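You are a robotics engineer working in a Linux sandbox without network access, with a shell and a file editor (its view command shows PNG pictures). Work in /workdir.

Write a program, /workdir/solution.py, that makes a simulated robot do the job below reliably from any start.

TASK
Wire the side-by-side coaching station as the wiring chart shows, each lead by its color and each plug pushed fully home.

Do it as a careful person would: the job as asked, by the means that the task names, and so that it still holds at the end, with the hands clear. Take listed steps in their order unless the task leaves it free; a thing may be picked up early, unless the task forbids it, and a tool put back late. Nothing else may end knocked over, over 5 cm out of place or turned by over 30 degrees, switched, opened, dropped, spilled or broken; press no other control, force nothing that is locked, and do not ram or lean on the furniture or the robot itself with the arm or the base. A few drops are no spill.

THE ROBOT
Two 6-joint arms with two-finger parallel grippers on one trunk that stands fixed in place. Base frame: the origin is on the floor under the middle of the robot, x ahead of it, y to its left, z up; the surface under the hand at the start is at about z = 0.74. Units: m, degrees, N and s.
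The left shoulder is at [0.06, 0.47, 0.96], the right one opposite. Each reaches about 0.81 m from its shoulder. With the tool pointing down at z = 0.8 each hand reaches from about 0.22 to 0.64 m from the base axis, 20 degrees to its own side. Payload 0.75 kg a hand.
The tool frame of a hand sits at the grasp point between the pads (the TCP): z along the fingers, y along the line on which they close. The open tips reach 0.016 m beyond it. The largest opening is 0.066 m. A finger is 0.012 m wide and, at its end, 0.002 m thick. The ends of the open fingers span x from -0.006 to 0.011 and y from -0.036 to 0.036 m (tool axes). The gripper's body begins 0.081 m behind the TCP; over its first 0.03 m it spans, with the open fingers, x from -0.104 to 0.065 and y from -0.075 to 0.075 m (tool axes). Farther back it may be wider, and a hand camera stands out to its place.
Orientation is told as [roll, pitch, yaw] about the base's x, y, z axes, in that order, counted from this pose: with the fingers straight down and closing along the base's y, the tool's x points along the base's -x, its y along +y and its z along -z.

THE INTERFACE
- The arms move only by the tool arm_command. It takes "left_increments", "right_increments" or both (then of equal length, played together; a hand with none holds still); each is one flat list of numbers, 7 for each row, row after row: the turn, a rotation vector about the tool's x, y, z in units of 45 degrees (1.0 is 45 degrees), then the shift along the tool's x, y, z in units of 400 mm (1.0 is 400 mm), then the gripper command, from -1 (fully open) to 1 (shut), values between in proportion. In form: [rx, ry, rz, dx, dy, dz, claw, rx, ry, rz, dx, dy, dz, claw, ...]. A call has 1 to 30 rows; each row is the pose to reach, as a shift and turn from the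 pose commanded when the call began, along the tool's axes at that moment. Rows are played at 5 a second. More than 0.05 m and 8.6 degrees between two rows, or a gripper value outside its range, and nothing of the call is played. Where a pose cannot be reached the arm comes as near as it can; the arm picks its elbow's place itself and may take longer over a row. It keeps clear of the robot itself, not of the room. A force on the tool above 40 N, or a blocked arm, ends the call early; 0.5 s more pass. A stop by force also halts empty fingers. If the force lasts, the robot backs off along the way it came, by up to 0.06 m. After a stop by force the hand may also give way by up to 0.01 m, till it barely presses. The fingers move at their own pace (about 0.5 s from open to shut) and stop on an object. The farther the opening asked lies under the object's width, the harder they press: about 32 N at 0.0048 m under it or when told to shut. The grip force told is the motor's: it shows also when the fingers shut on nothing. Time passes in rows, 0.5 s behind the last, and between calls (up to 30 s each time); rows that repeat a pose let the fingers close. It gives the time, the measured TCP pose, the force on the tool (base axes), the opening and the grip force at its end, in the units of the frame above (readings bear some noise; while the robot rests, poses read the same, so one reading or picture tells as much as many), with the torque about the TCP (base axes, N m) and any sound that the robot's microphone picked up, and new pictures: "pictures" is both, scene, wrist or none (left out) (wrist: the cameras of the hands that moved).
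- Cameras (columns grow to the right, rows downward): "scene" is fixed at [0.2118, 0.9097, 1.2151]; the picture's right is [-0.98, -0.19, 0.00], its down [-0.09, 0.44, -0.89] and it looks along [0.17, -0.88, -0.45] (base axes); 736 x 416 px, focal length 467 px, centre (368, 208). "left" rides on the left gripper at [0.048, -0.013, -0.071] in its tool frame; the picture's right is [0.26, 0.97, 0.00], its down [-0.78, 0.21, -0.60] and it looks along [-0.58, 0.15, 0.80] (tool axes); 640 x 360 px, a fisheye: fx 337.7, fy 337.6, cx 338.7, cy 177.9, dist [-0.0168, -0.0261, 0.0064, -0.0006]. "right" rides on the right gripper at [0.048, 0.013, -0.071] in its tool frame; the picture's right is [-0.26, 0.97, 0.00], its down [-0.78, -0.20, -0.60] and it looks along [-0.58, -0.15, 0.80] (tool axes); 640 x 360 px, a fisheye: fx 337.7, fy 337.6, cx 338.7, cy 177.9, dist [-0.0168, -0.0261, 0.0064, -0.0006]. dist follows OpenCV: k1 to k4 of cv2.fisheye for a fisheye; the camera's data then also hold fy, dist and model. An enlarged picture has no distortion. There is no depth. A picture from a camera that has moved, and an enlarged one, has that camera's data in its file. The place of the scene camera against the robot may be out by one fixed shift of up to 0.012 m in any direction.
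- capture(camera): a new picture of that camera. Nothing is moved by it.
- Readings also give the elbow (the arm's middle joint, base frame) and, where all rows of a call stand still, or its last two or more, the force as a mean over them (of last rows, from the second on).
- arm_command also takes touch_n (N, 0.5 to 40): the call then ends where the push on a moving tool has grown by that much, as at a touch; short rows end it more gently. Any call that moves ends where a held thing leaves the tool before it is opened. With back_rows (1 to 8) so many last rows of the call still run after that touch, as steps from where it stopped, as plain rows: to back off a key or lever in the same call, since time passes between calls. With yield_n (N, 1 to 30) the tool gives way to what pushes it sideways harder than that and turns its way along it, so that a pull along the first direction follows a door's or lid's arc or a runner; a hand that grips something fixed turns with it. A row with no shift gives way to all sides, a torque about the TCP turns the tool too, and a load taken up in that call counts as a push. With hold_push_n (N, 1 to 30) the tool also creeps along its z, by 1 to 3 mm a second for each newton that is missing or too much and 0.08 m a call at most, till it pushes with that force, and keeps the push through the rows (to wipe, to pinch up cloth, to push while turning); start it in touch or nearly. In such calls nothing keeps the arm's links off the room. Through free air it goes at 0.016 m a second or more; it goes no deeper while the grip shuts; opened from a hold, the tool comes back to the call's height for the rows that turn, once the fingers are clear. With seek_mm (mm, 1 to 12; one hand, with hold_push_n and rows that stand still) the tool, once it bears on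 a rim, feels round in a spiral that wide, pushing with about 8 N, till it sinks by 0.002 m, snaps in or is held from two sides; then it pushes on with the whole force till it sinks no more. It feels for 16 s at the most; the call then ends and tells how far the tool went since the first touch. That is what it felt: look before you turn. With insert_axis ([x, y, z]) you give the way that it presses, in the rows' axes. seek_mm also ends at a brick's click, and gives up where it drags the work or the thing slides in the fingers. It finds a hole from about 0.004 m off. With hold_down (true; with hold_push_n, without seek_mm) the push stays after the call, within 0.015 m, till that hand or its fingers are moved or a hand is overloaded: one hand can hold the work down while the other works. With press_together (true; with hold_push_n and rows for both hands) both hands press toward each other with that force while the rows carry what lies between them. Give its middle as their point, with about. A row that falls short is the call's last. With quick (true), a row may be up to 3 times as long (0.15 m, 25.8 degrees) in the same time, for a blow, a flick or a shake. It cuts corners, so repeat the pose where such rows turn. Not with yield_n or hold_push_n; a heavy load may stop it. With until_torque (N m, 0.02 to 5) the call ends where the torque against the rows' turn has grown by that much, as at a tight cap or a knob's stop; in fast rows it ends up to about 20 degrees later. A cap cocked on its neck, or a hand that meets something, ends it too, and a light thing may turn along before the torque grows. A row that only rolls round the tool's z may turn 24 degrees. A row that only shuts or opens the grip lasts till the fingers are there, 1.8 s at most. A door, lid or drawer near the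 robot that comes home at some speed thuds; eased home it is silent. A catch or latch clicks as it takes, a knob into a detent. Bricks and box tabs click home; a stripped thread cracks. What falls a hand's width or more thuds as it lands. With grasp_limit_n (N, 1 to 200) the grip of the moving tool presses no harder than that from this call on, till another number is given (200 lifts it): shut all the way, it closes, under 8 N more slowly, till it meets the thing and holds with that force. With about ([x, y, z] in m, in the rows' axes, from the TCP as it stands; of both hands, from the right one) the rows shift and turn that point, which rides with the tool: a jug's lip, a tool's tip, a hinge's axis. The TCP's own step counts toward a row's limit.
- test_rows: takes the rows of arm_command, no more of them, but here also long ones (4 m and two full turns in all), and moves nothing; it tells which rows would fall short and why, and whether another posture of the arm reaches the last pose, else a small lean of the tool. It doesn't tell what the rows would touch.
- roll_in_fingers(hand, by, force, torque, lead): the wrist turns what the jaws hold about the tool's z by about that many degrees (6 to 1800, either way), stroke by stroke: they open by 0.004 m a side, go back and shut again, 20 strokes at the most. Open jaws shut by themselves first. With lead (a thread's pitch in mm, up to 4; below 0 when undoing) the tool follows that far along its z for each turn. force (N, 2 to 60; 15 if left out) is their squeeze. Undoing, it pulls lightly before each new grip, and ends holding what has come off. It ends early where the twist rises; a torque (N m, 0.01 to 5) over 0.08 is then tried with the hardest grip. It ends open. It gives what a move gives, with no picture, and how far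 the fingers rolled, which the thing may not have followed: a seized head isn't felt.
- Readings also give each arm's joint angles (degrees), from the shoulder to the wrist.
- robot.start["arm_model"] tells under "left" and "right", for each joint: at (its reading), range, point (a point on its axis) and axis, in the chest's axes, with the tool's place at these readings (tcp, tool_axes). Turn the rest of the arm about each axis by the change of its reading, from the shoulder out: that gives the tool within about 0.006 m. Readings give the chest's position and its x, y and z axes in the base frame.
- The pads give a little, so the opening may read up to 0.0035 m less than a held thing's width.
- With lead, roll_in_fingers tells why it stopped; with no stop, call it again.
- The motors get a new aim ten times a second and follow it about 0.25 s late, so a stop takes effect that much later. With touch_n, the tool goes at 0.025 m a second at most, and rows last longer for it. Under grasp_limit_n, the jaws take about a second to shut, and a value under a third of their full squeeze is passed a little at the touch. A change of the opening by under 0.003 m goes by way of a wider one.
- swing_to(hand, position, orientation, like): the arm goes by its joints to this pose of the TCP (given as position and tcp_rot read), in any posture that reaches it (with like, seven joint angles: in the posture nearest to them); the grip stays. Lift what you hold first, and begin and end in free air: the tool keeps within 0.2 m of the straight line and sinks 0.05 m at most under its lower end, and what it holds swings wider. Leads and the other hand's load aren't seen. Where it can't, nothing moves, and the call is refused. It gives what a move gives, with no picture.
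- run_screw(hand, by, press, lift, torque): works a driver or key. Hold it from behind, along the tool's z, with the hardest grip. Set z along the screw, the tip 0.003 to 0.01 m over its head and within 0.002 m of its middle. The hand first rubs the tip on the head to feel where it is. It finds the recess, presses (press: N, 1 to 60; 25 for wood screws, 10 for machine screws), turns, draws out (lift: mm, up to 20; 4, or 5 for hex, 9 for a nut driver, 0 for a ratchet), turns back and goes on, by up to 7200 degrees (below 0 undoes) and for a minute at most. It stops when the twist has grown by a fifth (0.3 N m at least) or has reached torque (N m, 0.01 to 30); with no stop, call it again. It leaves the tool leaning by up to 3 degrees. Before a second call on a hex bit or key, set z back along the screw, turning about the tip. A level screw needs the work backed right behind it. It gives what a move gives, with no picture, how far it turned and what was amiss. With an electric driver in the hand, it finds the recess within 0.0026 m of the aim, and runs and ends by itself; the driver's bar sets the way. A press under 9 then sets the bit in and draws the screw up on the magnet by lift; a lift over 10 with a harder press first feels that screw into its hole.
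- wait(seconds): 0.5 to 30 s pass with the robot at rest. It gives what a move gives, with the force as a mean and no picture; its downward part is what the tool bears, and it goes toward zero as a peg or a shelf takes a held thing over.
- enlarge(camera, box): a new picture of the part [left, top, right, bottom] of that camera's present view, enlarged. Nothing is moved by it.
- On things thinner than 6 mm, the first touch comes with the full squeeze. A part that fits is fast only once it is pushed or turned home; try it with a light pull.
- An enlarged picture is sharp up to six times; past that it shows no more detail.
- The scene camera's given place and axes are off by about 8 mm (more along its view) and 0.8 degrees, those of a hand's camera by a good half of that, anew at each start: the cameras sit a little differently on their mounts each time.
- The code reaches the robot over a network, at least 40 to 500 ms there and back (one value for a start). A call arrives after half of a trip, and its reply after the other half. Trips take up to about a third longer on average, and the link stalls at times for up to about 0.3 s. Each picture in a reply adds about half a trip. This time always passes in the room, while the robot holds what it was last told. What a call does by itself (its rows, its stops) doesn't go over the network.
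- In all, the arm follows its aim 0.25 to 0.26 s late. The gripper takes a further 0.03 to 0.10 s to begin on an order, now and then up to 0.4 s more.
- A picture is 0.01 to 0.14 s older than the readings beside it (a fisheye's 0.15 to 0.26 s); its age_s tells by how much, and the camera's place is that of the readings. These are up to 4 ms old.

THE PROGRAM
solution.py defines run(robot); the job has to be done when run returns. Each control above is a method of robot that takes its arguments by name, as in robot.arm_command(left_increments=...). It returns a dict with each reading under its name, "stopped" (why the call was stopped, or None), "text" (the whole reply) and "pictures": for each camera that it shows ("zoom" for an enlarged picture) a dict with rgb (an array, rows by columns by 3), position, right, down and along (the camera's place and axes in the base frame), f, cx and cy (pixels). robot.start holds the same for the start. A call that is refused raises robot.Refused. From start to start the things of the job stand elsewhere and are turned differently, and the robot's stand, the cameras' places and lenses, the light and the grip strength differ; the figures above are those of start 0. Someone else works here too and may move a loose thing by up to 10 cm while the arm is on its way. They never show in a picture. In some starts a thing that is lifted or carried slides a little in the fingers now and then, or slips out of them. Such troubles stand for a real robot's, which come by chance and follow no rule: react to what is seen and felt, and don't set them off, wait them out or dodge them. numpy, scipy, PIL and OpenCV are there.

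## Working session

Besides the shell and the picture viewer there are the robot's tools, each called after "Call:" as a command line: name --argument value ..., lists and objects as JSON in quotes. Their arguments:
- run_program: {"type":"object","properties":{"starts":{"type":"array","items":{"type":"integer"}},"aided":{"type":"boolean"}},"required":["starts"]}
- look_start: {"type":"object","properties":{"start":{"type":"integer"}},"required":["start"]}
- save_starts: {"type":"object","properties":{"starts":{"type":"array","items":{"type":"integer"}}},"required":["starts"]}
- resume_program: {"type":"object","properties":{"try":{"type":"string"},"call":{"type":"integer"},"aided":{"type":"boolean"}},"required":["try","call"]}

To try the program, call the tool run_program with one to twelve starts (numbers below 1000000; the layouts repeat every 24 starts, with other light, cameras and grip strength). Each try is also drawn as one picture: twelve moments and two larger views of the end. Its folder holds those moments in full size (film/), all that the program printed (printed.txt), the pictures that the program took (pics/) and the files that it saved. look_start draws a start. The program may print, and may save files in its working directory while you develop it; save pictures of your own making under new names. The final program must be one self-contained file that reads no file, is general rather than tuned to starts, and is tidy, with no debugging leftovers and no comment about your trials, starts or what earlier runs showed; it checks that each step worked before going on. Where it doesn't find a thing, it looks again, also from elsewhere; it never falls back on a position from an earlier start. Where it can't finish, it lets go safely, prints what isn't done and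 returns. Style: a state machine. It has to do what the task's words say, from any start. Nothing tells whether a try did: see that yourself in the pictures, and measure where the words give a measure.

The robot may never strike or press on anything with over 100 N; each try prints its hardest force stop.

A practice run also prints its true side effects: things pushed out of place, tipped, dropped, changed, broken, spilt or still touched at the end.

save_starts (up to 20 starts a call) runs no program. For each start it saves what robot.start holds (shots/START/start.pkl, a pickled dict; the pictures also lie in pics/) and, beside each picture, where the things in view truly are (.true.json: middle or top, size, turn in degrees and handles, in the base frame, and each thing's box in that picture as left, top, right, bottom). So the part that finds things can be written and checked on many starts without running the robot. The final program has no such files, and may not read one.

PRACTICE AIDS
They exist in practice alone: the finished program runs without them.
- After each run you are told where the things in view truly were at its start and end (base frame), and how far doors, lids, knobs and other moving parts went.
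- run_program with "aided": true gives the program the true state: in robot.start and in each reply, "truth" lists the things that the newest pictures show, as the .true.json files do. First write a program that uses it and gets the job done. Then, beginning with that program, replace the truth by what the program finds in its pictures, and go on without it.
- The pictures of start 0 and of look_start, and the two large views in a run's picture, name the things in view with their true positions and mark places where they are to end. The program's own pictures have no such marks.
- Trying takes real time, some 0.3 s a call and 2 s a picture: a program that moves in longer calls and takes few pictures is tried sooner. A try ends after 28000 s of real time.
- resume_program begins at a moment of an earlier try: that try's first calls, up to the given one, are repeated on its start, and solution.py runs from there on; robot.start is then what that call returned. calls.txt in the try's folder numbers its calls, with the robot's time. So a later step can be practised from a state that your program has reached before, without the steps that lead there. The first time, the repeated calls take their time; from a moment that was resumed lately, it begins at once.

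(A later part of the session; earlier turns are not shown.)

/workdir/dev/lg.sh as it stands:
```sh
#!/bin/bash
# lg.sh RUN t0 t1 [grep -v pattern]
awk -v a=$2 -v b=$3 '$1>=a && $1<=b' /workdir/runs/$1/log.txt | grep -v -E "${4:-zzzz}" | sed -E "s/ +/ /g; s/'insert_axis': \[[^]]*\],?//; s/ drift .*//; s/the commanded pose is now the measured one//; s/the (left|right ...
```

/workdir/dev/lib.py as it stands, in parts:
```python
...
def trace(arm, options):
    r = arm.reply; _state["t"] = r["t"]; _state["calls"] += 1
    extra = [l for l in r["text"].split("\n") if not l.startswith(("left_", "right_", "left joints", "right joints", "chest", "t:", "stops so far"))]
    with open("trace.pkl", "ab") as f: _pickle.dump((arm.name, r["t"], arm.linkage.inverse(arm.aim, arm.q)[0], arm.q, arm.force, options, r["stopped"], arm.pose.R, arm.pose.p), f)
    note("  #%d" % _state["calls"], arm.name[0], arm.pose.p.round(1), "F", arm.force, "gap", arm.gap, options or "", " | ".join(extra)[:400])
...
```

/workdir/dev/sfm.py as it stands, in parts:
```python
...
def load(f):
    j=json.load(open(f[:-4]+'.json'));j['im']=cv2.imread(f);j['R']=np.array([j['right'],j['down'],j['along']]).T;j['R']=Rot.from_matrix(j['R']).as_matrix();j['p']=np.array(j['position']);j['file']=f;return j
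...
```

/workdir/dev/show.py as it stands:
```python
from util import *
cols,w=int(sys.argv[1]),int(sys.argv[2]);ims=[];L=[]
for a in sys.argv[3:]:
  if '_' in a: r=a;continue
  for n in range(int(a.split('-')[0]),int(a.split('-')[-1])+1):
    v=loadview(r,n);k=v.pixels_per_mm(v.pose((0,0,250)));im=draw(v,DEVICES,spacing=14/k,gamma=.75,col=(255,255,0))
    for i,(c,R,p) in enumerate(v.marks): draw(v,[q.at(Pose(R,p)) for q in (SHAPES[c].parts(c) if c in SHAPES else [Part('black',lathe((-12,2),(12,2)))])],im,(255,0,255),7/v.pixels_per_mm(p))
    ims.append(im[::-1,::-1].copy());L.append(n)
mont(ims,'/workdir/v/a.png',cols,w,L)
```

```bash
cd /workdir; dev/lg.sh 022_start74 575 600 "learn|located|pose |fits" | cut -c1-200; echo; dev/lg.sh 022_start87 550 570 "learn|located|pose |fits" | cut -c1-200; cd dev; python - <<'E'
import pickle, numpy as np
np.set_printoptions(precision=1, suppress=True, linewidth=200)
for run,a,b in(('022_start74',575,596),('022_start87',550,566)):
  f=open(f'/workdir/runs/{run}/trace.pkl','rb')
  while True:
    try: r=pickle.load(f)
    except EOFError: break
    if a<r[1]<b: print(r[0],r[1], np.degrees(r[2]), np.degrees(r[3]), r[4], r[8])
E
```

```text
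 577.1 == let_go yellow splitter COACH 0.25
 578.5 #300 l [-15. 145.7 42.1] F [-0.3 -0.6 0.1] gap 20.5 
 580.1 #301 l [-24.1 146.6 87.1] F [ 4.2 -4.1 -2.1] gap 20.5 
 580.1 == choose yellow splitter COACH 0.25
 580.1 == inspect yellow splitter COACH 0.25
 580.1 == check yellow trainee amplifier LINE 0.25
 584.4 #302 l [-25.4 356.7 162.1] F [ 5.5 -0.8 -1.2] gap 65.9   [ 0.27 -0.03 -0.48 -0.61 0.53 0.73] [-0.53 0.41 -2.47]
 584.4 #303 view 73 l f 625.0
 584.4 seat 0.56 [ 0.14 -0.31 -0.62] trainee amplifier LINE
 584.4 seat 0.53 [ 0.41 -0.39 -0.51] coach amplifier LINE
 584.4 == choose yellow trainee amplifier LINE 0.25
 584.4 == inspect yellow trainee amplifier LINE 0.25
 584.4 == check yellow splitter TRAINEE 0.25
 586.9 #304 l [-24.1 175.8 160.2] F [-6.1 4.3 -1.2] gap 65.9   [-0.18 -0.61 0.31 0.5 0.08 -0.51] [ 0.74 -0.52 -4.32]
 586.9 #305 view 74 l f 623.7
 586.9 seat 0.53 [ 1.27 -0.35 0.11] splitter RECORD
 586.9 seat 0.57 [ 0.29 -0.43 -0.7 ] splitter TRAINEE
 586.9 seat 0.56 [ 0.47 -0.34 -0.44] splitter COACH
 586.9 == choose yellow splitter TRAINEE 0.25
 586.9 == inspect yellow splitter TRAINEE 0.25
 586.9 == check yellow splitter PHONE 0.25
 589.9 #306 l [-47.3 70.7 155.6] F [-4.6 5.3 -0.5] gap 65.9   [-0.03 -0.43 0.79 0.36 -0.9 0.18] [ 0.2 0.71 -0.64]
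 589.9 #307 view 75 l f 631.3
 589.9 seat 0.63 [ 0.21 -0.49 -0.91] splitter PHONE
 589.9 seat 0.71 [ 0.22 -0.32 -0.87] console AUDIO
 589.9 == choose yellow splitter PHONE 0.25
 589.9 == inspect yellow splitter PHONE 0.25
 589.9 == check yellow console NET 0.25
 589.9 !! a step was cut short (out of reach)
 589.9 == recover yellow console NET 1.25
 592.2 #308 l [-46.5 68.7 155.7] F [-4.2 3.1 -0.5] gap 32.0 
 593.8 #309 l [-54. 74.8 185.4] F [ 0.5 -1.1 -2.2] gap 32.0 
 593.8 == choose yellow console NET 1.25
 593.8 == inspect yellow console NET 1.25
 593.8 == check yellow console NET 1.25
 593.8 !! a step was cut short (out of reach)
 593.8 == recover yellow console NET 2.25
 595.2 #310 l [-53.6 75.2 187.2] F [ 1.7 -0.5 -2. ] gap 32.0 
 596.8 #311 l [-55.9 82.3 245.4] F [-0.2 -1.1 -2.4] gap 32.0 
 596.8 == choose yellow console NET 2.25
 596.8 == inspect yellow console NET 2.25
 596.8 == check yellow console NET 2.25
 596.8 !! a step was cut short (out of reach)
 596.8 == recover yellow console NET 3.25
 598.2 #312 l [-55.7 82.4 246.5] F [-0.1 -1.4 -2. ] gap 32.0 
 599.8 #313 l [-57.7 91.1 331.9] F [-2.3 1.9 0.2] gap 32.0 left hand out of reach, approached as far as the arm can: row 5 (row 5: the arm is stretched; short by 0.004 m and 0.0 degrees)
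 599.8 == choose yellow console NET 3.25
 599.8 == inspect yellow console NET 3.25
 599.8 == check yellow console NET 3.25
 599.8 !! a step was cut short (out of reach)
 599.8 == recover yellow console NET 4.25


 550.3 == let_go black splitter PHONE 0
 551.9 #282 l [-14.2 65.3 41.2] F [ 0.8 0.2 -0.3] gap 23.8 
 553.5 #283 l [-22.8 68. 84.1] F [ 5.7 -6.4 -1.4] gap 23.8 
 553.5 == choose black splitter PHONE 0
 553.5 == inspect black splitter PHONE 0
 553.5 == check black trainee amplifier LINE 0
 557.8 #284 l [-26.4 358.1 159.8] F [ 5.2 -0.8 -0.5] gap 65.8   [ 0.29 -0.09 -0.63 -0.9 0.99 0.78] [ 0.14 -0.45 -3.5 ]
 557.8 #285 view 74 l f 612.2
 557.8 seat 0.53 [ 0.25 -0.22 -0.28] coach amplifier LINE
 557.8 seat 0.58 [-0.84 0.17 -0.27] trainee amplifier LINE
 557.8 == choose black trainee amplifier LINE 0
 557.8 == inspect black trainee amplifier LINE 0
 557.8 == check black splitter TRAINEE 0
 560.0 #286 l [-27.5 180.3 160.3] F [-4.9 3.1 -1.1] gap 65.8   [ 0.06 -0.24 -0.13 0.12 -0.28 0.11] [-0.98 1.76 -2.96]
 560.0 #287 view 75 l f 622.5
 560.0 seat 0.57 [ 0.04 -0.32 -0.11] splitter COACH
 560.0 seat 0.52 [ 1.34 -0.21 0.36] splitter RECORD
 560.0 seat 0.57 [ 0.18 -0.26 -0.29] splitter TRAINEE
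 560.0 == choose black splitter TRAINEE 0
 560.0 == inspect black splitter TRAINEE 0
 560.0 == check black splitter PHONE 0
 562.2 #288 l [-25.7 82.5 152.1] F [-2.1 1.7 0.9] gap 65.8   [-0.16 -0.57 0.64 0.55 -0.23 -0.22] [ 0.62 -0.37 -2.92]
 562.2 #289 view 76 l f 620.9
 562.2 seat 0.68 [ 0.19 -0.9 -0.45] console AUDIO
 562.2 seat 0.6 [ 0.16 -0.85 -0.09] splitter PHONE
 562.2 == choose black splitter PHONE 0
 562.2 == inspect black splitter PHONE 0
 562.2 == check black console NET 0
 562.2 !! a step was cut short (out of reach)
 562.2 == recover black console NET 1.0
 564.2 #290 l [-25. 81.1 152. ] F [ 1.8 -0.3 0.6] gap 31.9 
 565.8 #291 l [-28.2 89. 186. ] F [-0.6 0.6 -2.5] gap 31.9 
 565.8 == choose black console NET 1.0
 565.8 == inspect black console NET 1.0
 565.8 == check black console NET 1.0
 565.8 !! a step was cut short (out of reach)
 565.8 == recover black console NET 2.0
 566.9 #292 l [-27.5 89.2 187.7] F [-0.4 -0.1 -1.8] gap 31.9 
 568.5 #293 l [-26. 95.4 256.7] F [-3.7 3.1 -0.1] gap 31.9 left hand out of reach, approached as far as the arm can: row 5 (row 5: the arm is stretched; short by 0.013 m and 0.0 degrees)
 568.5 == choose black console NET 2.0
 568.5 == inspect black console NET 2.0
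 568.5 == check black console NET 2.0
 568.5 !! a step was cut short (out of reach)
 568.5 == recover black console NET 3.0
 569.9 #294 l [-25.9 95.5 256.8] F [-2.6 2.2 0.3] gap 31.9 
left 577.1 [ 41.2  47.2  73.4 -20.6  48.   52.6] [ 41.2  47.2  73.4 -20.6  48.   52.6] [-4.6  3.2  5.5] [-14.6 145.9  42.2]
left 578.5 [ 41.2  47.2  73.4 -20.6  48.   52.6] [ 41.2  47.2  73.4 -20.4  48.1  52.7] [-0.3 -0.6  0.1] [-15.  145.7  42.1]
left 580.1 [ 41.9  40.1  74.7 -19.1  53.7  50.8] [ 41.9  41.7  74.3 -19.7  53.3  51.6] [ 4.2 -4.1 -2.1] [-24.1 146.6  87.1]
left 584.4 [ 14.4  25.   83.9   2.2  72.5 -90.2] [ 14.3  26.2  83.9   2.7  71.8 -90.7] [ 5.5 -0.8 -1.2] [-25.4 356.7 162.1]
left 586.9 [ 33.6  43.   56.    1.5  82.8 -70.2] [ 33.6  42.3  56.1   1.1  82.5 -69.9] [-6.1  4.3 -1.2] [-24.1 175.8 160.2]
left 589.9 [ 42.   45.5  54.5   6.5  69.3 -31.1] [ 41.9  44.6  54.2   6.   70.4 -31.5] [-4.6  5.3 -0.5] [-47.3  70.7 155.6]
left 592.2 [ 42.   45.7  54.1   6.3  69.8 -31.2] [ 41.9  44.7  54.1   6.1  69.9 -31. ] [-4.2  3.1 -0.5] [-46.5  68.7 155.7]
left 593.8 [ 41.6  42.1  49.5   6.1  78.  -30.7] [ 41.9  43.4  50.5   6.1  77.2 -30.6] [ 0.5 -1.1 -2.2] [-54.   74.8 185.4]
left 595.2 [ 41.6  42.1  49.5   6.1  78.  -30.7] [ 41.8  43.2  50.5   6.1  77.3 -30.6] [ 1.7 -0.5 -2. ] [-53.6  75.2 187.2]
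left 550.3 [ 46.1  60.4  46.  -14.3  63.8  49.6] [ 46.1  60.4  46.  -14.3  63.8  49.6] [-4.1  2.   3.9] [-14.2  65.3  41.2]
left 551.9 [ 46.1  60.4  46.  -14.3  63.8  49.6] [ 46.1  60.4  46.  -14.3  63.8  49.6] [ 0.8  0.2 -0.3] [-14.2  65.3  41.2]
left 553.5 [ 46.8  54.   47.1 -13.8  69.1  48.9] [ 46.7  55.3  47.6 -14.2  68.2  49.1] [ 5.7 -6.4 -1.4] [-22.8  68.   84.1]
left 557.8 [ 12.7  24.2  85.3   6.2  71.1 -99. ] [ 12.5  25.4  85.5   7.   70.3 -99.6] [ 5.2 -0.8 -0.5] [-26.4 358.1 159.8]
left 560.0 [ 32.1  41.2  59.2   5.5  80.3 -78.5] [ 31.9  40.1  59.8   5.5  80.4 -78.8] [-4.9  3.1 -1.1] [-27.5 180.3 160.3]
left 562.2 [ 36.5  51.8  42.8  16.2  79.5 -66.9] [ 36.6  51.1  42.6  15.6  79.9 -66.8] [-2.1  1.7  0.9] [-25.7  82.5 152.1]
left 564.2 [ 36.6  52.1  42.5  15.9  79.6 -66.8] [ 36.6  51.   42.7  15.7  79.4 -66.7] [ 1.8 -0.3  0.6] [-25.   81.1 152. ]
left 565.8 [ 35.9  50.6  34.2  15.8  89.3 -64.8] [ 36.1  51.2  35.7  15.7  88.4 -65.2] [-0.6  0.6 -2.5] [-28.2  89.  186. ]
```

```bash
cd /workdir; dev/lg.sh 022_start82 590 900 "learn|located|pose |fits|order|== (choose|let_go|take|approach|lift)|#[0-9]+ [lr] " | cut -c1-200 | sed -E 's/ {3}\[.*//'
```

```text
  [-0.08 0.19 -0.49 0.5 0.17 -0.67] [-0.73 0.48 -0.05]
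 590.4 == insert black console AUDIO 0.25
 597.3 grasp right [-198.68 -179.94 5. ] 106.41 lean 22.0 roll 0.0 False -1.42  [ 1.14 -0.47 -0.21 -1.59 0.89 1.68] [ 2.05 -0.06 -3.05]  [-0.07 -0.6 -0.65 0.28 0.27 -0.41] [-4.29 -3.41 -7.8 ]
 607.3 #310 view 69 r f 673.8
 607.3 lying 0.06 0.13 31.9 -30.51 14.93
 607.3 close 0.07
 607.3 !! it is not where it was seen  [-0. -0.64 -0.15 0.29 0.2 0.2 ] [ 0.69 -0.68 -6.57]
 611.5 #312 view 70 r f 464.9
 611.5 plug white [-172.32 -72.13 8. ] 31.47 0.63 -90.0  [ 0. -0.09 0.24 -0.06 -0.24 0.12] [0.19 0.34 0.52]
 615.4 #314 view 71 r f 469.8
 615.4 plug white [-171.74 -70.42 8. ] 32.44 0.53 -90.0  [ 0.08 -1.34 1.29 0.05 -0.91 0.16] [ 0.93 -0.44 -7.14]
 619.9 #316 view 72 r f 465.3  [ 0.13 -0.21 0.41 -0.08 -0.34 0.21] [ 0.83 -0.55 0.09]
 625.2 #318 view 73 r f 471.4
 625.2 plug white [-172.24 -72.63 8. ] 32.03 0.67 -90.0  [-0.13 0.82 -0.39 -1.43 0.57 0.4 ] [-0.19 5.18 1.66]  [-0.35 0.23 -0.75 0.42 0.58 -0.86] [-1.98 0.75 -2.48]
 635.2 #321 view 74 l f 467.1  [ 0.09 0.24 0.04 -0.1 -0.43 0.56] [-1.28 0.04 1.24]  [ 0.02 0.25 -1.29 0.12 0.68 -0.13] [-2.45 -3.74 -4.7 ]
 643.8 #324 view 75 r f 471.4
 643.8 plug white [-172.47 -72.43 8. ] 32.1 0.61 -90.0  [-0.09 -0.54 0.08 0.35 -0.13 0.09] [ 0.11 -0.39 -4.49]
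 647.9 #326 view 76 r f 466.7
 647.9 plug white [-172.05 -72.04 8. ] 32.35 0.76 -90.0  [ 0.8 0.31 -0.49 -1.29 0.18 1.05] [-1.97 0.68 -1.05]  [ 0.11 -0.77 -0.1 0.18 0.18 0.17] [ 0.87 1.37 -7.67]
 657.2 #329 view 77 l f 459.7  [-0.11 -0.17 -0.27 -0.03 0.04 -0.14] [-1.34 -0.67 -2.8 ]
 662.5 #331 view 78 l f 463.1
 662.5 grasp right [-172.05 -72.04 8. ] 32.35 lean 22.0 roll 0.0 False 2.35  [ 0.51 0.12 0.3 -0.4 0.62 0.52] [3.73 1.01 2.08]  [ 0.09 -1.51 0.89 0.72 -0.38 -0.47] [ 2.28 -1.18 -9.62]
 672.1 #334 view 79 r f 646.1
 672.1 plug white [-171.49 -73.14 8. ] 31.33 0.78 -90.0
 672.1 lying 0.35 0.72 0.11 -87.89 7.44
 672.1 close 0.77
 672.1 hindrance 0.22 -15.5 pitch 0.11 roll -87.89 covered False room 7.0  [-0.04 -0.28 -0.12 0.1 -0.28 -0. ] [-1.46 -2.03 -3.64]  [ 0.17 -0.1 0.2 0.02 -0.25 0.28] [ 1.54 -1.05 -0.17]  [ 0.06 0.07 -0.
 678.6 aloft 0 8.9  [ 0.18 0.22 -0.04 -0.25 -0.04 0.23] [ 1.04 -0.7 1.71]
 680.8 !! the plug is not held by its sides  [ 0.19 -0.31 0.52 -0.28 -0.16 0.38] [ 1.41 -0.54 -0.94]  [-0.07 0.23 -0.04 -0.16 -0.38 0.31] [-0.5 -0.3 2.24]  [ 0.1 0.57 0.09 -0.54 -0.03 0.42] [-0.19 1. 
 694.0 #345 view 80 r f 471.4
 694.0 plug white [ -93.67 -222.83 8. ] 3.81 0.69 -90.0  [-0.05 0.69 -1. 0.22 0.52 0.4 ] [-1.56 -2.46 0.23]
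 698.1 #347 view 81 r f 473.5  [ 0.73 0.6 -0.4 -1.1 0.52 1. ] [-0.31 0.38 0.69]  [-0.24 -0.21 -0.13 -0.06 -0.36 -0.45] [-2.53 -1.41 -2.37]
 707.9 #350 view 82 l f 459.4  [ 0.26 0.74 -0.47 -0.3 0.37 0.46] [-1.23 0.13 0.9 ]  [ 0.19 -1.45 0.91 0.05 -0.89 -0.09] [ 1.3 -1.36 -7.96]
 719.0 #353 view 83 r f 466.3
 719.0 plug white [ -93.82 -222.77 8. ] 3.87 0.67 -90.0  [-0.46 0.2 -0.91 0.03 1.09 -0.05] [-2.43 1.13 -3.36]
 722.9 #355 view 84 r f 464.5
 722.9 plug white [ -92.72 -222.68 8. ] 4.1 0.64 -90.0  [-0.03 -1.5 1.18 0.3 -0.85 0.12] [ 0.89 -0.4 -9.3 ]
 728.0 #357 view 85 r f 465.4  [-0.03 0.73 -1.24 0.23 0.79 0.05] [-0.07 -1.08 0.57]
 732.4 #359 view 86 r f 470.0  [ 0.42 1.72 -1.7 -0.6 0.4 0.1 ] [-3.05 -3.87 7.04]
 735.9 #361 view 87 r f 481.9
 735.9 plug white [ -93.96 -222.88 8. ] 3.19 0.65 -90.0  [ 0.48 -0.44 0.04 -0.99 0.82 1.24] [ 3.06 1.15 -1.73]  [-0.11 -0.4 -0.1 -0. -0.2 -0.03] [-1.41 -0.52 -3.78]
 744.3 #364 view 88 l f 462.7
 744.3 grasp right [ -93.96 -222.88 8. ] 3.19 lean 22.0 roll 0.0 False 2.8  [ 0.59 0.23 0.16 -0.19 0.26 0.57] [1.7 1.98 1.78]  [ 0.28 -0.7 0.4 -0.09 -0.45 0.07] [ 1.03 -2.75 -4.5 ]
 754.5 #367 view 89 r f 657.1
 754.5 plug white [ -93.51 -223.79 8. ] 3.43 0.74 -90.0
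 754.5 lying 0.32 0.7 0.62 88.53 8.94
 754.5 close 0.74
 754.5 hindrance 0.1 -15.5 pitch 0.62 roll 88.53 covered False room 7.0  [-0.16 -0.25 -0.25 -0.3 -0.06 0.12] [-3.27 -0.17 -3.66]  [ 0.1 -0.35 0.28 -0.92 -0.31 1.14] [-0.78 -0.34 -2.48]  [-0.06 -0.25 0
 760.8 aloft 0 9.2  [-0.23 -0.14 0.37 0.25 -0.18 -0.02] [0.54 2.16 0.69]
 762.8 !! the plug is not held by its sides  [-0.19 -0.34 -0.14 -0.37 -0.58 0.09] [-3.3 2.42 -1.26]  [-0.05 0.35 -0.12 -0. -0.2 -0.85] [-0.18 0.68 2.83]  [ 0.03 0.03 0.96 0.19 -0.46 -0.36] [2.87 0.24 
 778.6 #378 view 90 r f 477.3
 778.6 plug white [ -97.29 -267.4 8. ] -0.53 0.6 -90.0  [-0.33 -0.53 -0.7 0.62 0.36 -0.2 ] [-1.64 -0.18 -8.66]
 782.8 #380 view 91 r f 464.5  [ 0.5 0.88 -1.1 -0.15 0.69 0.53] [-1.48 -3.98 -0.24]
 785.8 #382 view 92 r f 473.3
 785.8 plug white [ -96.84 -267.54 8. ] -0.28 0.75 -90.0  [ 0.03 -0.62 -0.38 0.52 0.33 -0.1 ] [ 1.68 -1.21 -7.83]
 789.6 #384 view 93 r f 461.9  [ 0.2 0.54 -0.51 -0.25 -0.31 0.08] [-1.35 -2.43 2.33]
 793.6 #386 view 94 r f 476.5  [ 0.77 0.41 0.09 -1.6 -0.08 1.19] [0.2 1.85 2.24]  [ 0.11 -0.42 -0.2 0.16 0.1 0.16] [ 0.18 1.58 -4.55]
 801.7 #389 view 95 l f 465.3  [ 0.08 0.36 -0.23 -0.62 0.2 0.41] [-0.51 -1.67 0.45]  [-0.04 -0.83 -0.34 -0.33 0.41 -0.19] [-0.76 1.34 -8.77]
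 812.1 #392 view 96 r f 459.1
 812.1 plug white [ -98.01 -266.7 8. ] -0.47 0.55 -90.0  [-0.25 -0.65 0.55 0.75 -0.48 -0.17] [ 0.34 0.27 -3.27]
 817.5 #394 view 97 r f 466.7  [ 0.1 -0.28 -0.46 0.01 0.14 0.16] [-0.3 -1.7 -5.86]
 821.1 #396 view 98 r f 471.7
 821.1 grasp right [ -96.84 -267.54 8. ] -0.28 lean 22.0 roll 0.0 False 1.11  [-0.13 -0.17 0.36 0.01 0.06 -0.12] [1.25 2.25 0.46]
 827.2 #398 view 99 r f 671.3
 827.2 plug white [ -96.81 -268.63 8. ] -0.4 0.75 -90.0
 827.2 lying 0.33 0.72 1.93 88.21 8.52
 827.2 close 0.76
 827.2 hindrance 0.14 -15.5 pitch 1.93 roll 88.21 covered False room 7.0  [-0.12 0.25 -0.43 0.05 0.27 -0.19] [-1.71 0.37 0.3 ]  [ 0.12 0.11 0.21 -0.54 -0.3 0.41] [ 0.79 -0.17 1.47]  [-0.01 0.21 -0.08 
 835.1 aloft 0 9.2  [-0.06 0.09 0.41 0. 0.02 -0.13] [2.25 2.23 2.84]
 837.1 !! the plug is not held by its sides
 837.1 == put_down white hub USB 4.05  [ 0.05 -0.26 -0.34 0.03 0.13 0.26] [-0.98 -1.94 -3.49]  [ 0.01 0.58 -0.71 0.13 0.12 -0.16] [-0.23 -0.83 2.69]
 845.7 == search white hub USB 4.45  [-0.09 0.67 -0.36 -0.06 0.43 -0.32] [-0.49 0.77 3.61]
 850.7 #410 view 100 r f 471.9
 850.7 plug white [-101.82 -246.44 8. ] 6.89 0.67 -90.0  [ 0.07 0.29 -1.66 0.11 0.56 0.44] [-2.64 -3.42 -6.41]
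 854.2 #412 view 101 r f 472.9  [ 0.13 0.87 0.23 0.17 -0.24 0.12] [ 1.46 -0.69 7.62]
 857.4 #414 view 102 r f 475.1
 857.4 plug white [-101.3 -246.73 8. ] 6.0 0.75 -90.0  [ 0.26 0.47 -0.06 -1.09 0.14 0.51] [0.14 2.41 1.76]  [ 0.06 -1.51 1.76 0.23 -1.2 -0.03] [ 2.14 0.26 -5.04]
 866.4 #417 view 103 l f 463.5  [ 0.22 0.41 -0.08 -0.4 0.4 0.46] [ 0.98 -0.33 1.41]  [-0.31 -0.46 0.06 0.41 0.05 -0.48] [ 0.06 0.53 -2.17]
 876.9 #420 view 104 r f 469.8
 876.9 plug white [-101.17 -246.18 8. ] 6.96 0.74 -90.0  [ 0.25 0.19 -0.15 -0.65 0.12 0.56] [-0.42 1.02 0.07]  [-0.08 -0.89 0.42 0.02 -0.24 -0.11] [ 0.41 -0.94 -5.63]
 885.2 #423 view 105 l f 460.0  [ 0.41 0.51 -0.71 -0.5 0.85 0.77] [-0.79 0.15 -1.27]  [ 0.41 -0.91 -0.21 0.32 0. 0.16] [ 1.44 -4.43 -8.63]
 893.7 #426 view 106 r f 467.2
 893.7 plug white [-101.7 -246.55 8. ] 7.35 0.78 -90.0  [-0.17 -0.7 -0.01 0.11 0.05 -0.34] [-1.32 0.92 -7.2 ]
 898.2 #428 view 107 r f 467.8
```

```bash
cd /workdir; grep -E "plug white|== (carry|put_down|insert)|grasp " runs/022_start82/log.txt | awk '$1<680' | cut -c1-130; cd dev; python show.py 3 560 022_start82 19 20 70 73 80 85
```

```text
  51.8     plug white [-198.39 -181.27    5.  ] 105.17 0.6 0.0
  57.2     plug white [-198.55 -181.76    5.  ] 104.92 0.77 0.0
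  78.1 == choose_grasp blue None 0
  78.1 grasp right [ -35.54 -248.25    6.5 ] 86.76 lean 22.0 roll -22.0 False 1.21
 108.1 == choose_grasp blue hub VOICE 1.0
 108.1 grasp right [ -33.38 -247.91    6.5 ] 86.28 lean 22.0 roll -22.0 False 6.38
 130.3     plug white [-197.96 -182.17    5.  ] 105.04 0.69 0.0
 130.3 == choose_grasp blue hub VOICE 2.0
 153.6 == put_down blue None 2.5
 164.2     plug white [-198.68 -179.94    5.  ] 106.41 0.68 0.0
 164.2 == choose_grasp blue None 2.9
 164.2 grasp right [-123.97 -322.41    6.5 ] 58.62 lean 30.0 roll 0.0 False 1.99
 182.8 == choose_grasp blue console NET 3.9
 182.8 grasp right [-117.4  -349.47    6.5 ] 62.67 lean 22.0 roll 0.0 False 1.45
 199.6 == carry blue hub VOICE 3.9
 218.2 == insert blue hub VOICE 3.9
 232.3     plug white [-200.36 -178.03    5.  ] 108.0 0.58 0.0
 232.3     plug white [-246.97 -187.91    5.  ] 97.52 0.58 0.0
 232.3 == choose_grasp blue hub VOICE 3.9
 232.3 grasp right [-121.92 -311.72    6.5 ] 55.65 lean 30.0 roll 0.0 False 7.9
 247.7 == carry blue console NET 3.9
 258.7 == insert blue console NET 3.9
 265.7 == choose_grasp yellow console NET 0
 265.7 grasp left [-90.04 352.98   6.  ] 84.72 lean 22.0 roll 0.0 False -2.39
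 283.1 == carry yellow splitter COACH 0
 295.6 == insert yellow splitter COACH 0
 307.9 == choose_grasp yellow splitter COACH 0
 307.9 grasp left [-135.52  324.      6.  ] 68.44 lean 22.0 roll 0.0 False -2.18
 323.5 == carry yellow coach amplifier LINE 0
 332.6 == insert yellow coach amplifier LINE 0
 343.8 == choose_grasp red coach amplifier LINE 0
 343.8 grasp right [-80.74 -29.92   6.  ] 57.85 lean 22.0 roll 0.0 False -0.89
 360.6 == carry red recorder INPUT 0
 369.2 == insert red recorder INPUT 0
 385.9 == choose_grasp red recorder INPUT 0
 385.9 grasp left [-129.37  -20.18    6.  ] 59.6 lean 16.0 roll -12.0 False -0.81
 405.1 == carry red splitter RECORD 0
 413.9 == insert red splitter RECORD 0
 421.5 == choose_grasp green splitter RECORD 0
 421.5 grasp left [-206.92  318.68    6.  ] 79.46 lean 22.0 roll 0.0 False -2.26
 435.8 == carry green splitter TRAINEE 0
 454.5 == insert green splitter TRAINEE 0
 470.8 == choose_grasp green splitter TRAINEE 0
 470.8 grasp left [-260.42  314.59    6.  ] 114.78 lean 22.0 roll 0.0 False -0.94
 487.3 == carry green trainee amplifier LINE 0
 501.1 == insert green trainee amplifier LINE 0
 508.5 == choose_grasp black trainee amplifier LINE 0
 508.5 grasp left [-248.68   48.58    6.5 ] 95.28 lean 22.0 roll 0.0 False -0.63
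 515.5 == choose_grasp black splitter PHONE 0.25
 515.5 grasp left [-248.31   53.03    6.5 ] 72.42 lean 22.0 roll 0.0 False -1.19
 532.4 == carry black splitter PHONE 0.25
 541.5 == insert black splitter PHONE 0.25
 556.4     plug white [-171.03  -73.46    8.  ] 31.77 0.76 -90.0
 556.4 == choose_grasp black splitter PHONE 0.25
 556.4 grasp left [-144.54  105.49    6.5 ] 93.53 lean 38.0 roll -12.0 False 1.81
 577.1 == carry black console AUDIO 0.25
 590.4 == insert black console AUDIO 0.25
 597.3 == choose_grasp white console AUDIO 0
 597.3 grasp right [-198.68 -179.94    5.  ] 106.41 lean 22.0 roll 0.0 False -1.42
 611.5     plug white [-172.32  -72.13    8.  ] 31.47 0.63 -90.0
 615.4     plug white [-171.74  -70.42    8.  ] 32.44 0.53 -90.0
 625.2     plug white [-172.24  -72.63    8.  ] 32.03 0.67 -90.0
 643.8     plug white [-172.47  -72.43    8.  ] 32.1 0.61 -90.0
 647.9     plug white [-172.05  -72.04    8.  ] 32.35 0.76 -90.0
 662.5 == choose_grasp white recorder USB 0.25
 662.5 grasp right [-172.05  -72.04    8.  ] 32.35 lean 22.0 roll 0.0 False 2.35
 672.1     plug white [-171.49  -73.14    8.  ] 31.33 0.78 -90.0
```

View /workdir/v/a.png

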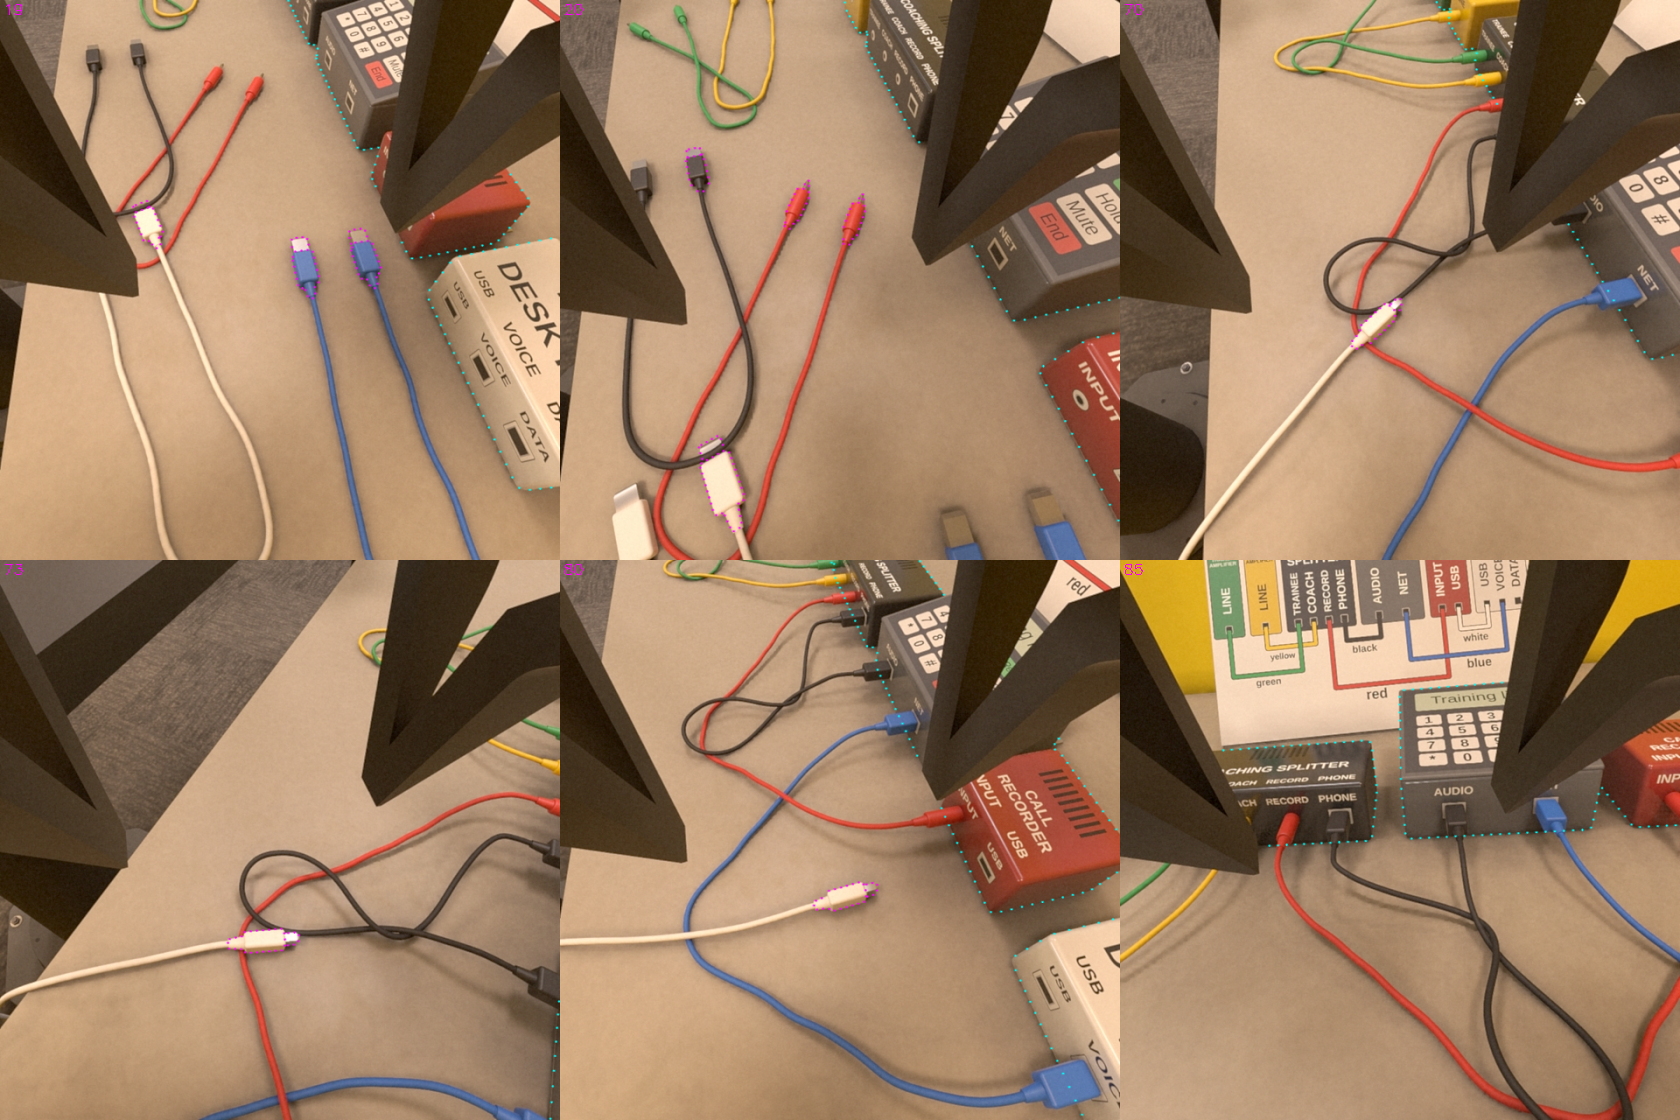

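View /workdir/runs/022_start82/film.png

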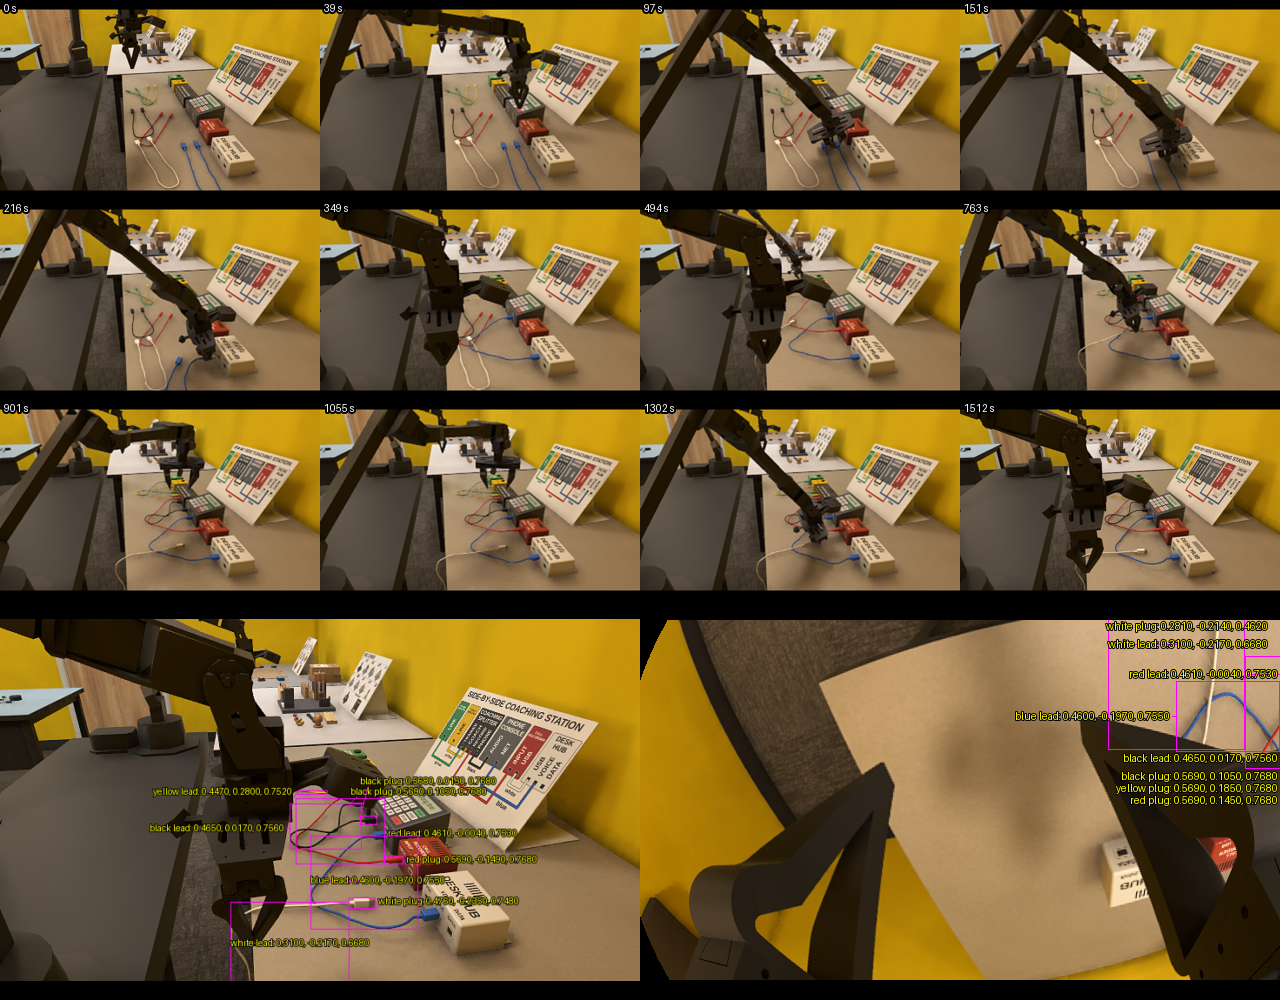

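```bash
cd /workdir; grep -E " view |plug red" runs/022_start82/log.txt | awk '$1>340 && $1<430' | cut -c1-130; grep -E "plug black|== (carry|put_down|insert)|grasp [lr]|!!| view " runs/022_start77/log.txt | awk '$1<80 && /black/ || $1>400 && $1<570' | cut -c1-130; grep -E "== carry" runs/022_start77/log.txt | cut -c1-60
```

```text
 352.3   #181 view 47 r f 656.5 drift [-0.04  0.21  0.12]
 352.3     plug red [-80.8  -30.89   6.  ] 58.72 0.69 0.0
 360.6   #187 view 48 r f 720.6 drift [-0.88 -1.21  0.42]
 365.5   #189 view 49 r f 667.5 drift [-0.01 -0.05 -0.12]
 385.9   #198 view 50 l f 457.1 drift [-1.6   0.3   0.22]
 385.9     plug red [-129.37  -20.18    6.  ] 59.6 0.62 0.0
 395.0   #200 view 51 l f 627.5 drift [0.15 0.48 0.73]
 395.0     plug red [-130.05  -20.52    6.  ] 59.4 0.72 0.0
 405.1   #207 view 52 l f 659.8 drift [ 0.3  -0.35  2.51]
 410.2   #209 view 53 l f 612.5 drift [-0.67  0.22 -1.28]
 426.9   #217 view 54 l f 630.5 drift [0.43 0.45 0.69]
  61.0     plug black [-232.86   59.49    6.5 ] 98.57 0.47 0.0
  66.5     plug black [-184.48   67.92    6.5 ] 97.29 0.43 0.0
 407.1   #222 view 57 l f 642.9 drift [-1.15  0.47  0.46]
 407.1 == carry green trainee amplifier LINE 0
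 413.0   #224 view 58 l f 588.1 drift [-0.32  0.11  0.3 ]
 416.1 == insert green trainee amplifier LINE 0
 423.8 grasp left [-191.72   67.39    6.5 ] 99.15 lean 22.0 roll 0.0 False -0.73
 429.8   #232 view 59 l f 583.7 drift [-1.26  0.39  0.49]
 429.8     plug black [-193.6   200.84    6.5 ] 98.96 0.51 0.0
 429.8 !! it is not where it was seen
 438.0   #234 view 60 l f 467.2 drift [-0.29 -1.07  0.1 ]
 438.0     plug black [-192.94  198.28    6.5 ] 100.58 0.5 0.0
 438.0     plug black [-268.85   97.54    6.5 ] 101.31 0.47 0.0
 438.0 grasp left [-192.94  198.28    6.5 ] 100.58 lean 22.0 roll 0.0 False 1.56
 447.0   #236 view 61 l f 605.5 drift [-0.97  0.19  0.54]
 447.0     plug black [-193.24  199.05    6.5 ] 101.02 0.69 0.0
 454.4   #242 view 62 l f 644.7 drift [-1.24  0.3   0.7 ]
 454.4 == carry black console AUDIO 0.25
 460.2   #244 view 63 l f 552.0 drift [-0.31  0.02  0.42]
 466.5 == insert black console AUDIO 0.25
 477.1   #255 view 64 l f 468.9 drift [-0.37 -1.23 -0.05]
 481.8   #257 view 65 l f 464.7 drift [-1.12 -1.31 -0.1 ]
 489.8   #260 view 66 r f 455.6 drift [-0.27 -0.25 -0.15]
 494.2   #262 view 67 r f 455.2 drift [-0.71  0.02 -0.24]
 498.6   #264 view 68 r f 461.8 drift [-0.49  0.27 -0.1 ]
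 507.4   #267 view 69 l f 468.9 drift [-0.6  -1.33  0.09]
 512.4   #269 view 70 l f 462.4 drift [ 0.04 -0.27  0.69]
 516.7   #271 view 71 l f 464.3 drift [-0.26 -1.27  0.33]
 525.1   #274 view 72 r f 465.3 drift [-0.45 -0.01  0.07]
 525.1 !! no loose plug is in sight
 529.0   #276 view 73 r f 425.2 drift [-0.62  0.06 -0.05]
 532.7   #278 view 74 r f 632.2 drift [-0.47 -0.02 -0.15]
 532.7     plug black [-276.59  103.89    6.5 ] 108.93 0.48 0.0
 543.2 == put_down black None 0.75
 554.8   #291 view 75 r f 464.8 drift [-0.43 -0.2   0.16]
 554.8     plug black [-118.17  129.52    6.5 ] 54.56 0.69 0.0
 554.8 grasp left [-118.17  129.52    6.5 ] 54.56 lean 22.0 roll 0.0 False -1.93
 563.5   #294 view 76 l f 600.4 drift [-0.62  0.6   0.51]
 563.5     plug black [-117.78  129.58    6.5 ] 54.97 0.74 0.0
  85.9 == carry yellow splitter COACH 0
 121.3 == carry yellow coach amplifier LINE 0
 157.3 == carry blue hub VOICE 0
 189.0 == carry blue console NET 0
 220.3 == carry red recorder INPUT 0
 258.4 == carry red splitter RECORD 0
 292.6 == carry white hub USB 0
 331.0 == carry white recorder USB 0
 367.5 == carry green splitter TRAINEE 0
 407.1 == carry green trainee amplifier LINE 0
 454.4 == carry black console AUDIO 0.25
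 571.0 == carry black splitter PHONE 1.15
```

```bash
cd /workdir/dev; python show.py 2 600 022_start82 21 50; cp ../v/a.png ../v/b.png; python show.py 3 560 022_start77 21 22 60 64 65 74
```

```text
(no output)
```

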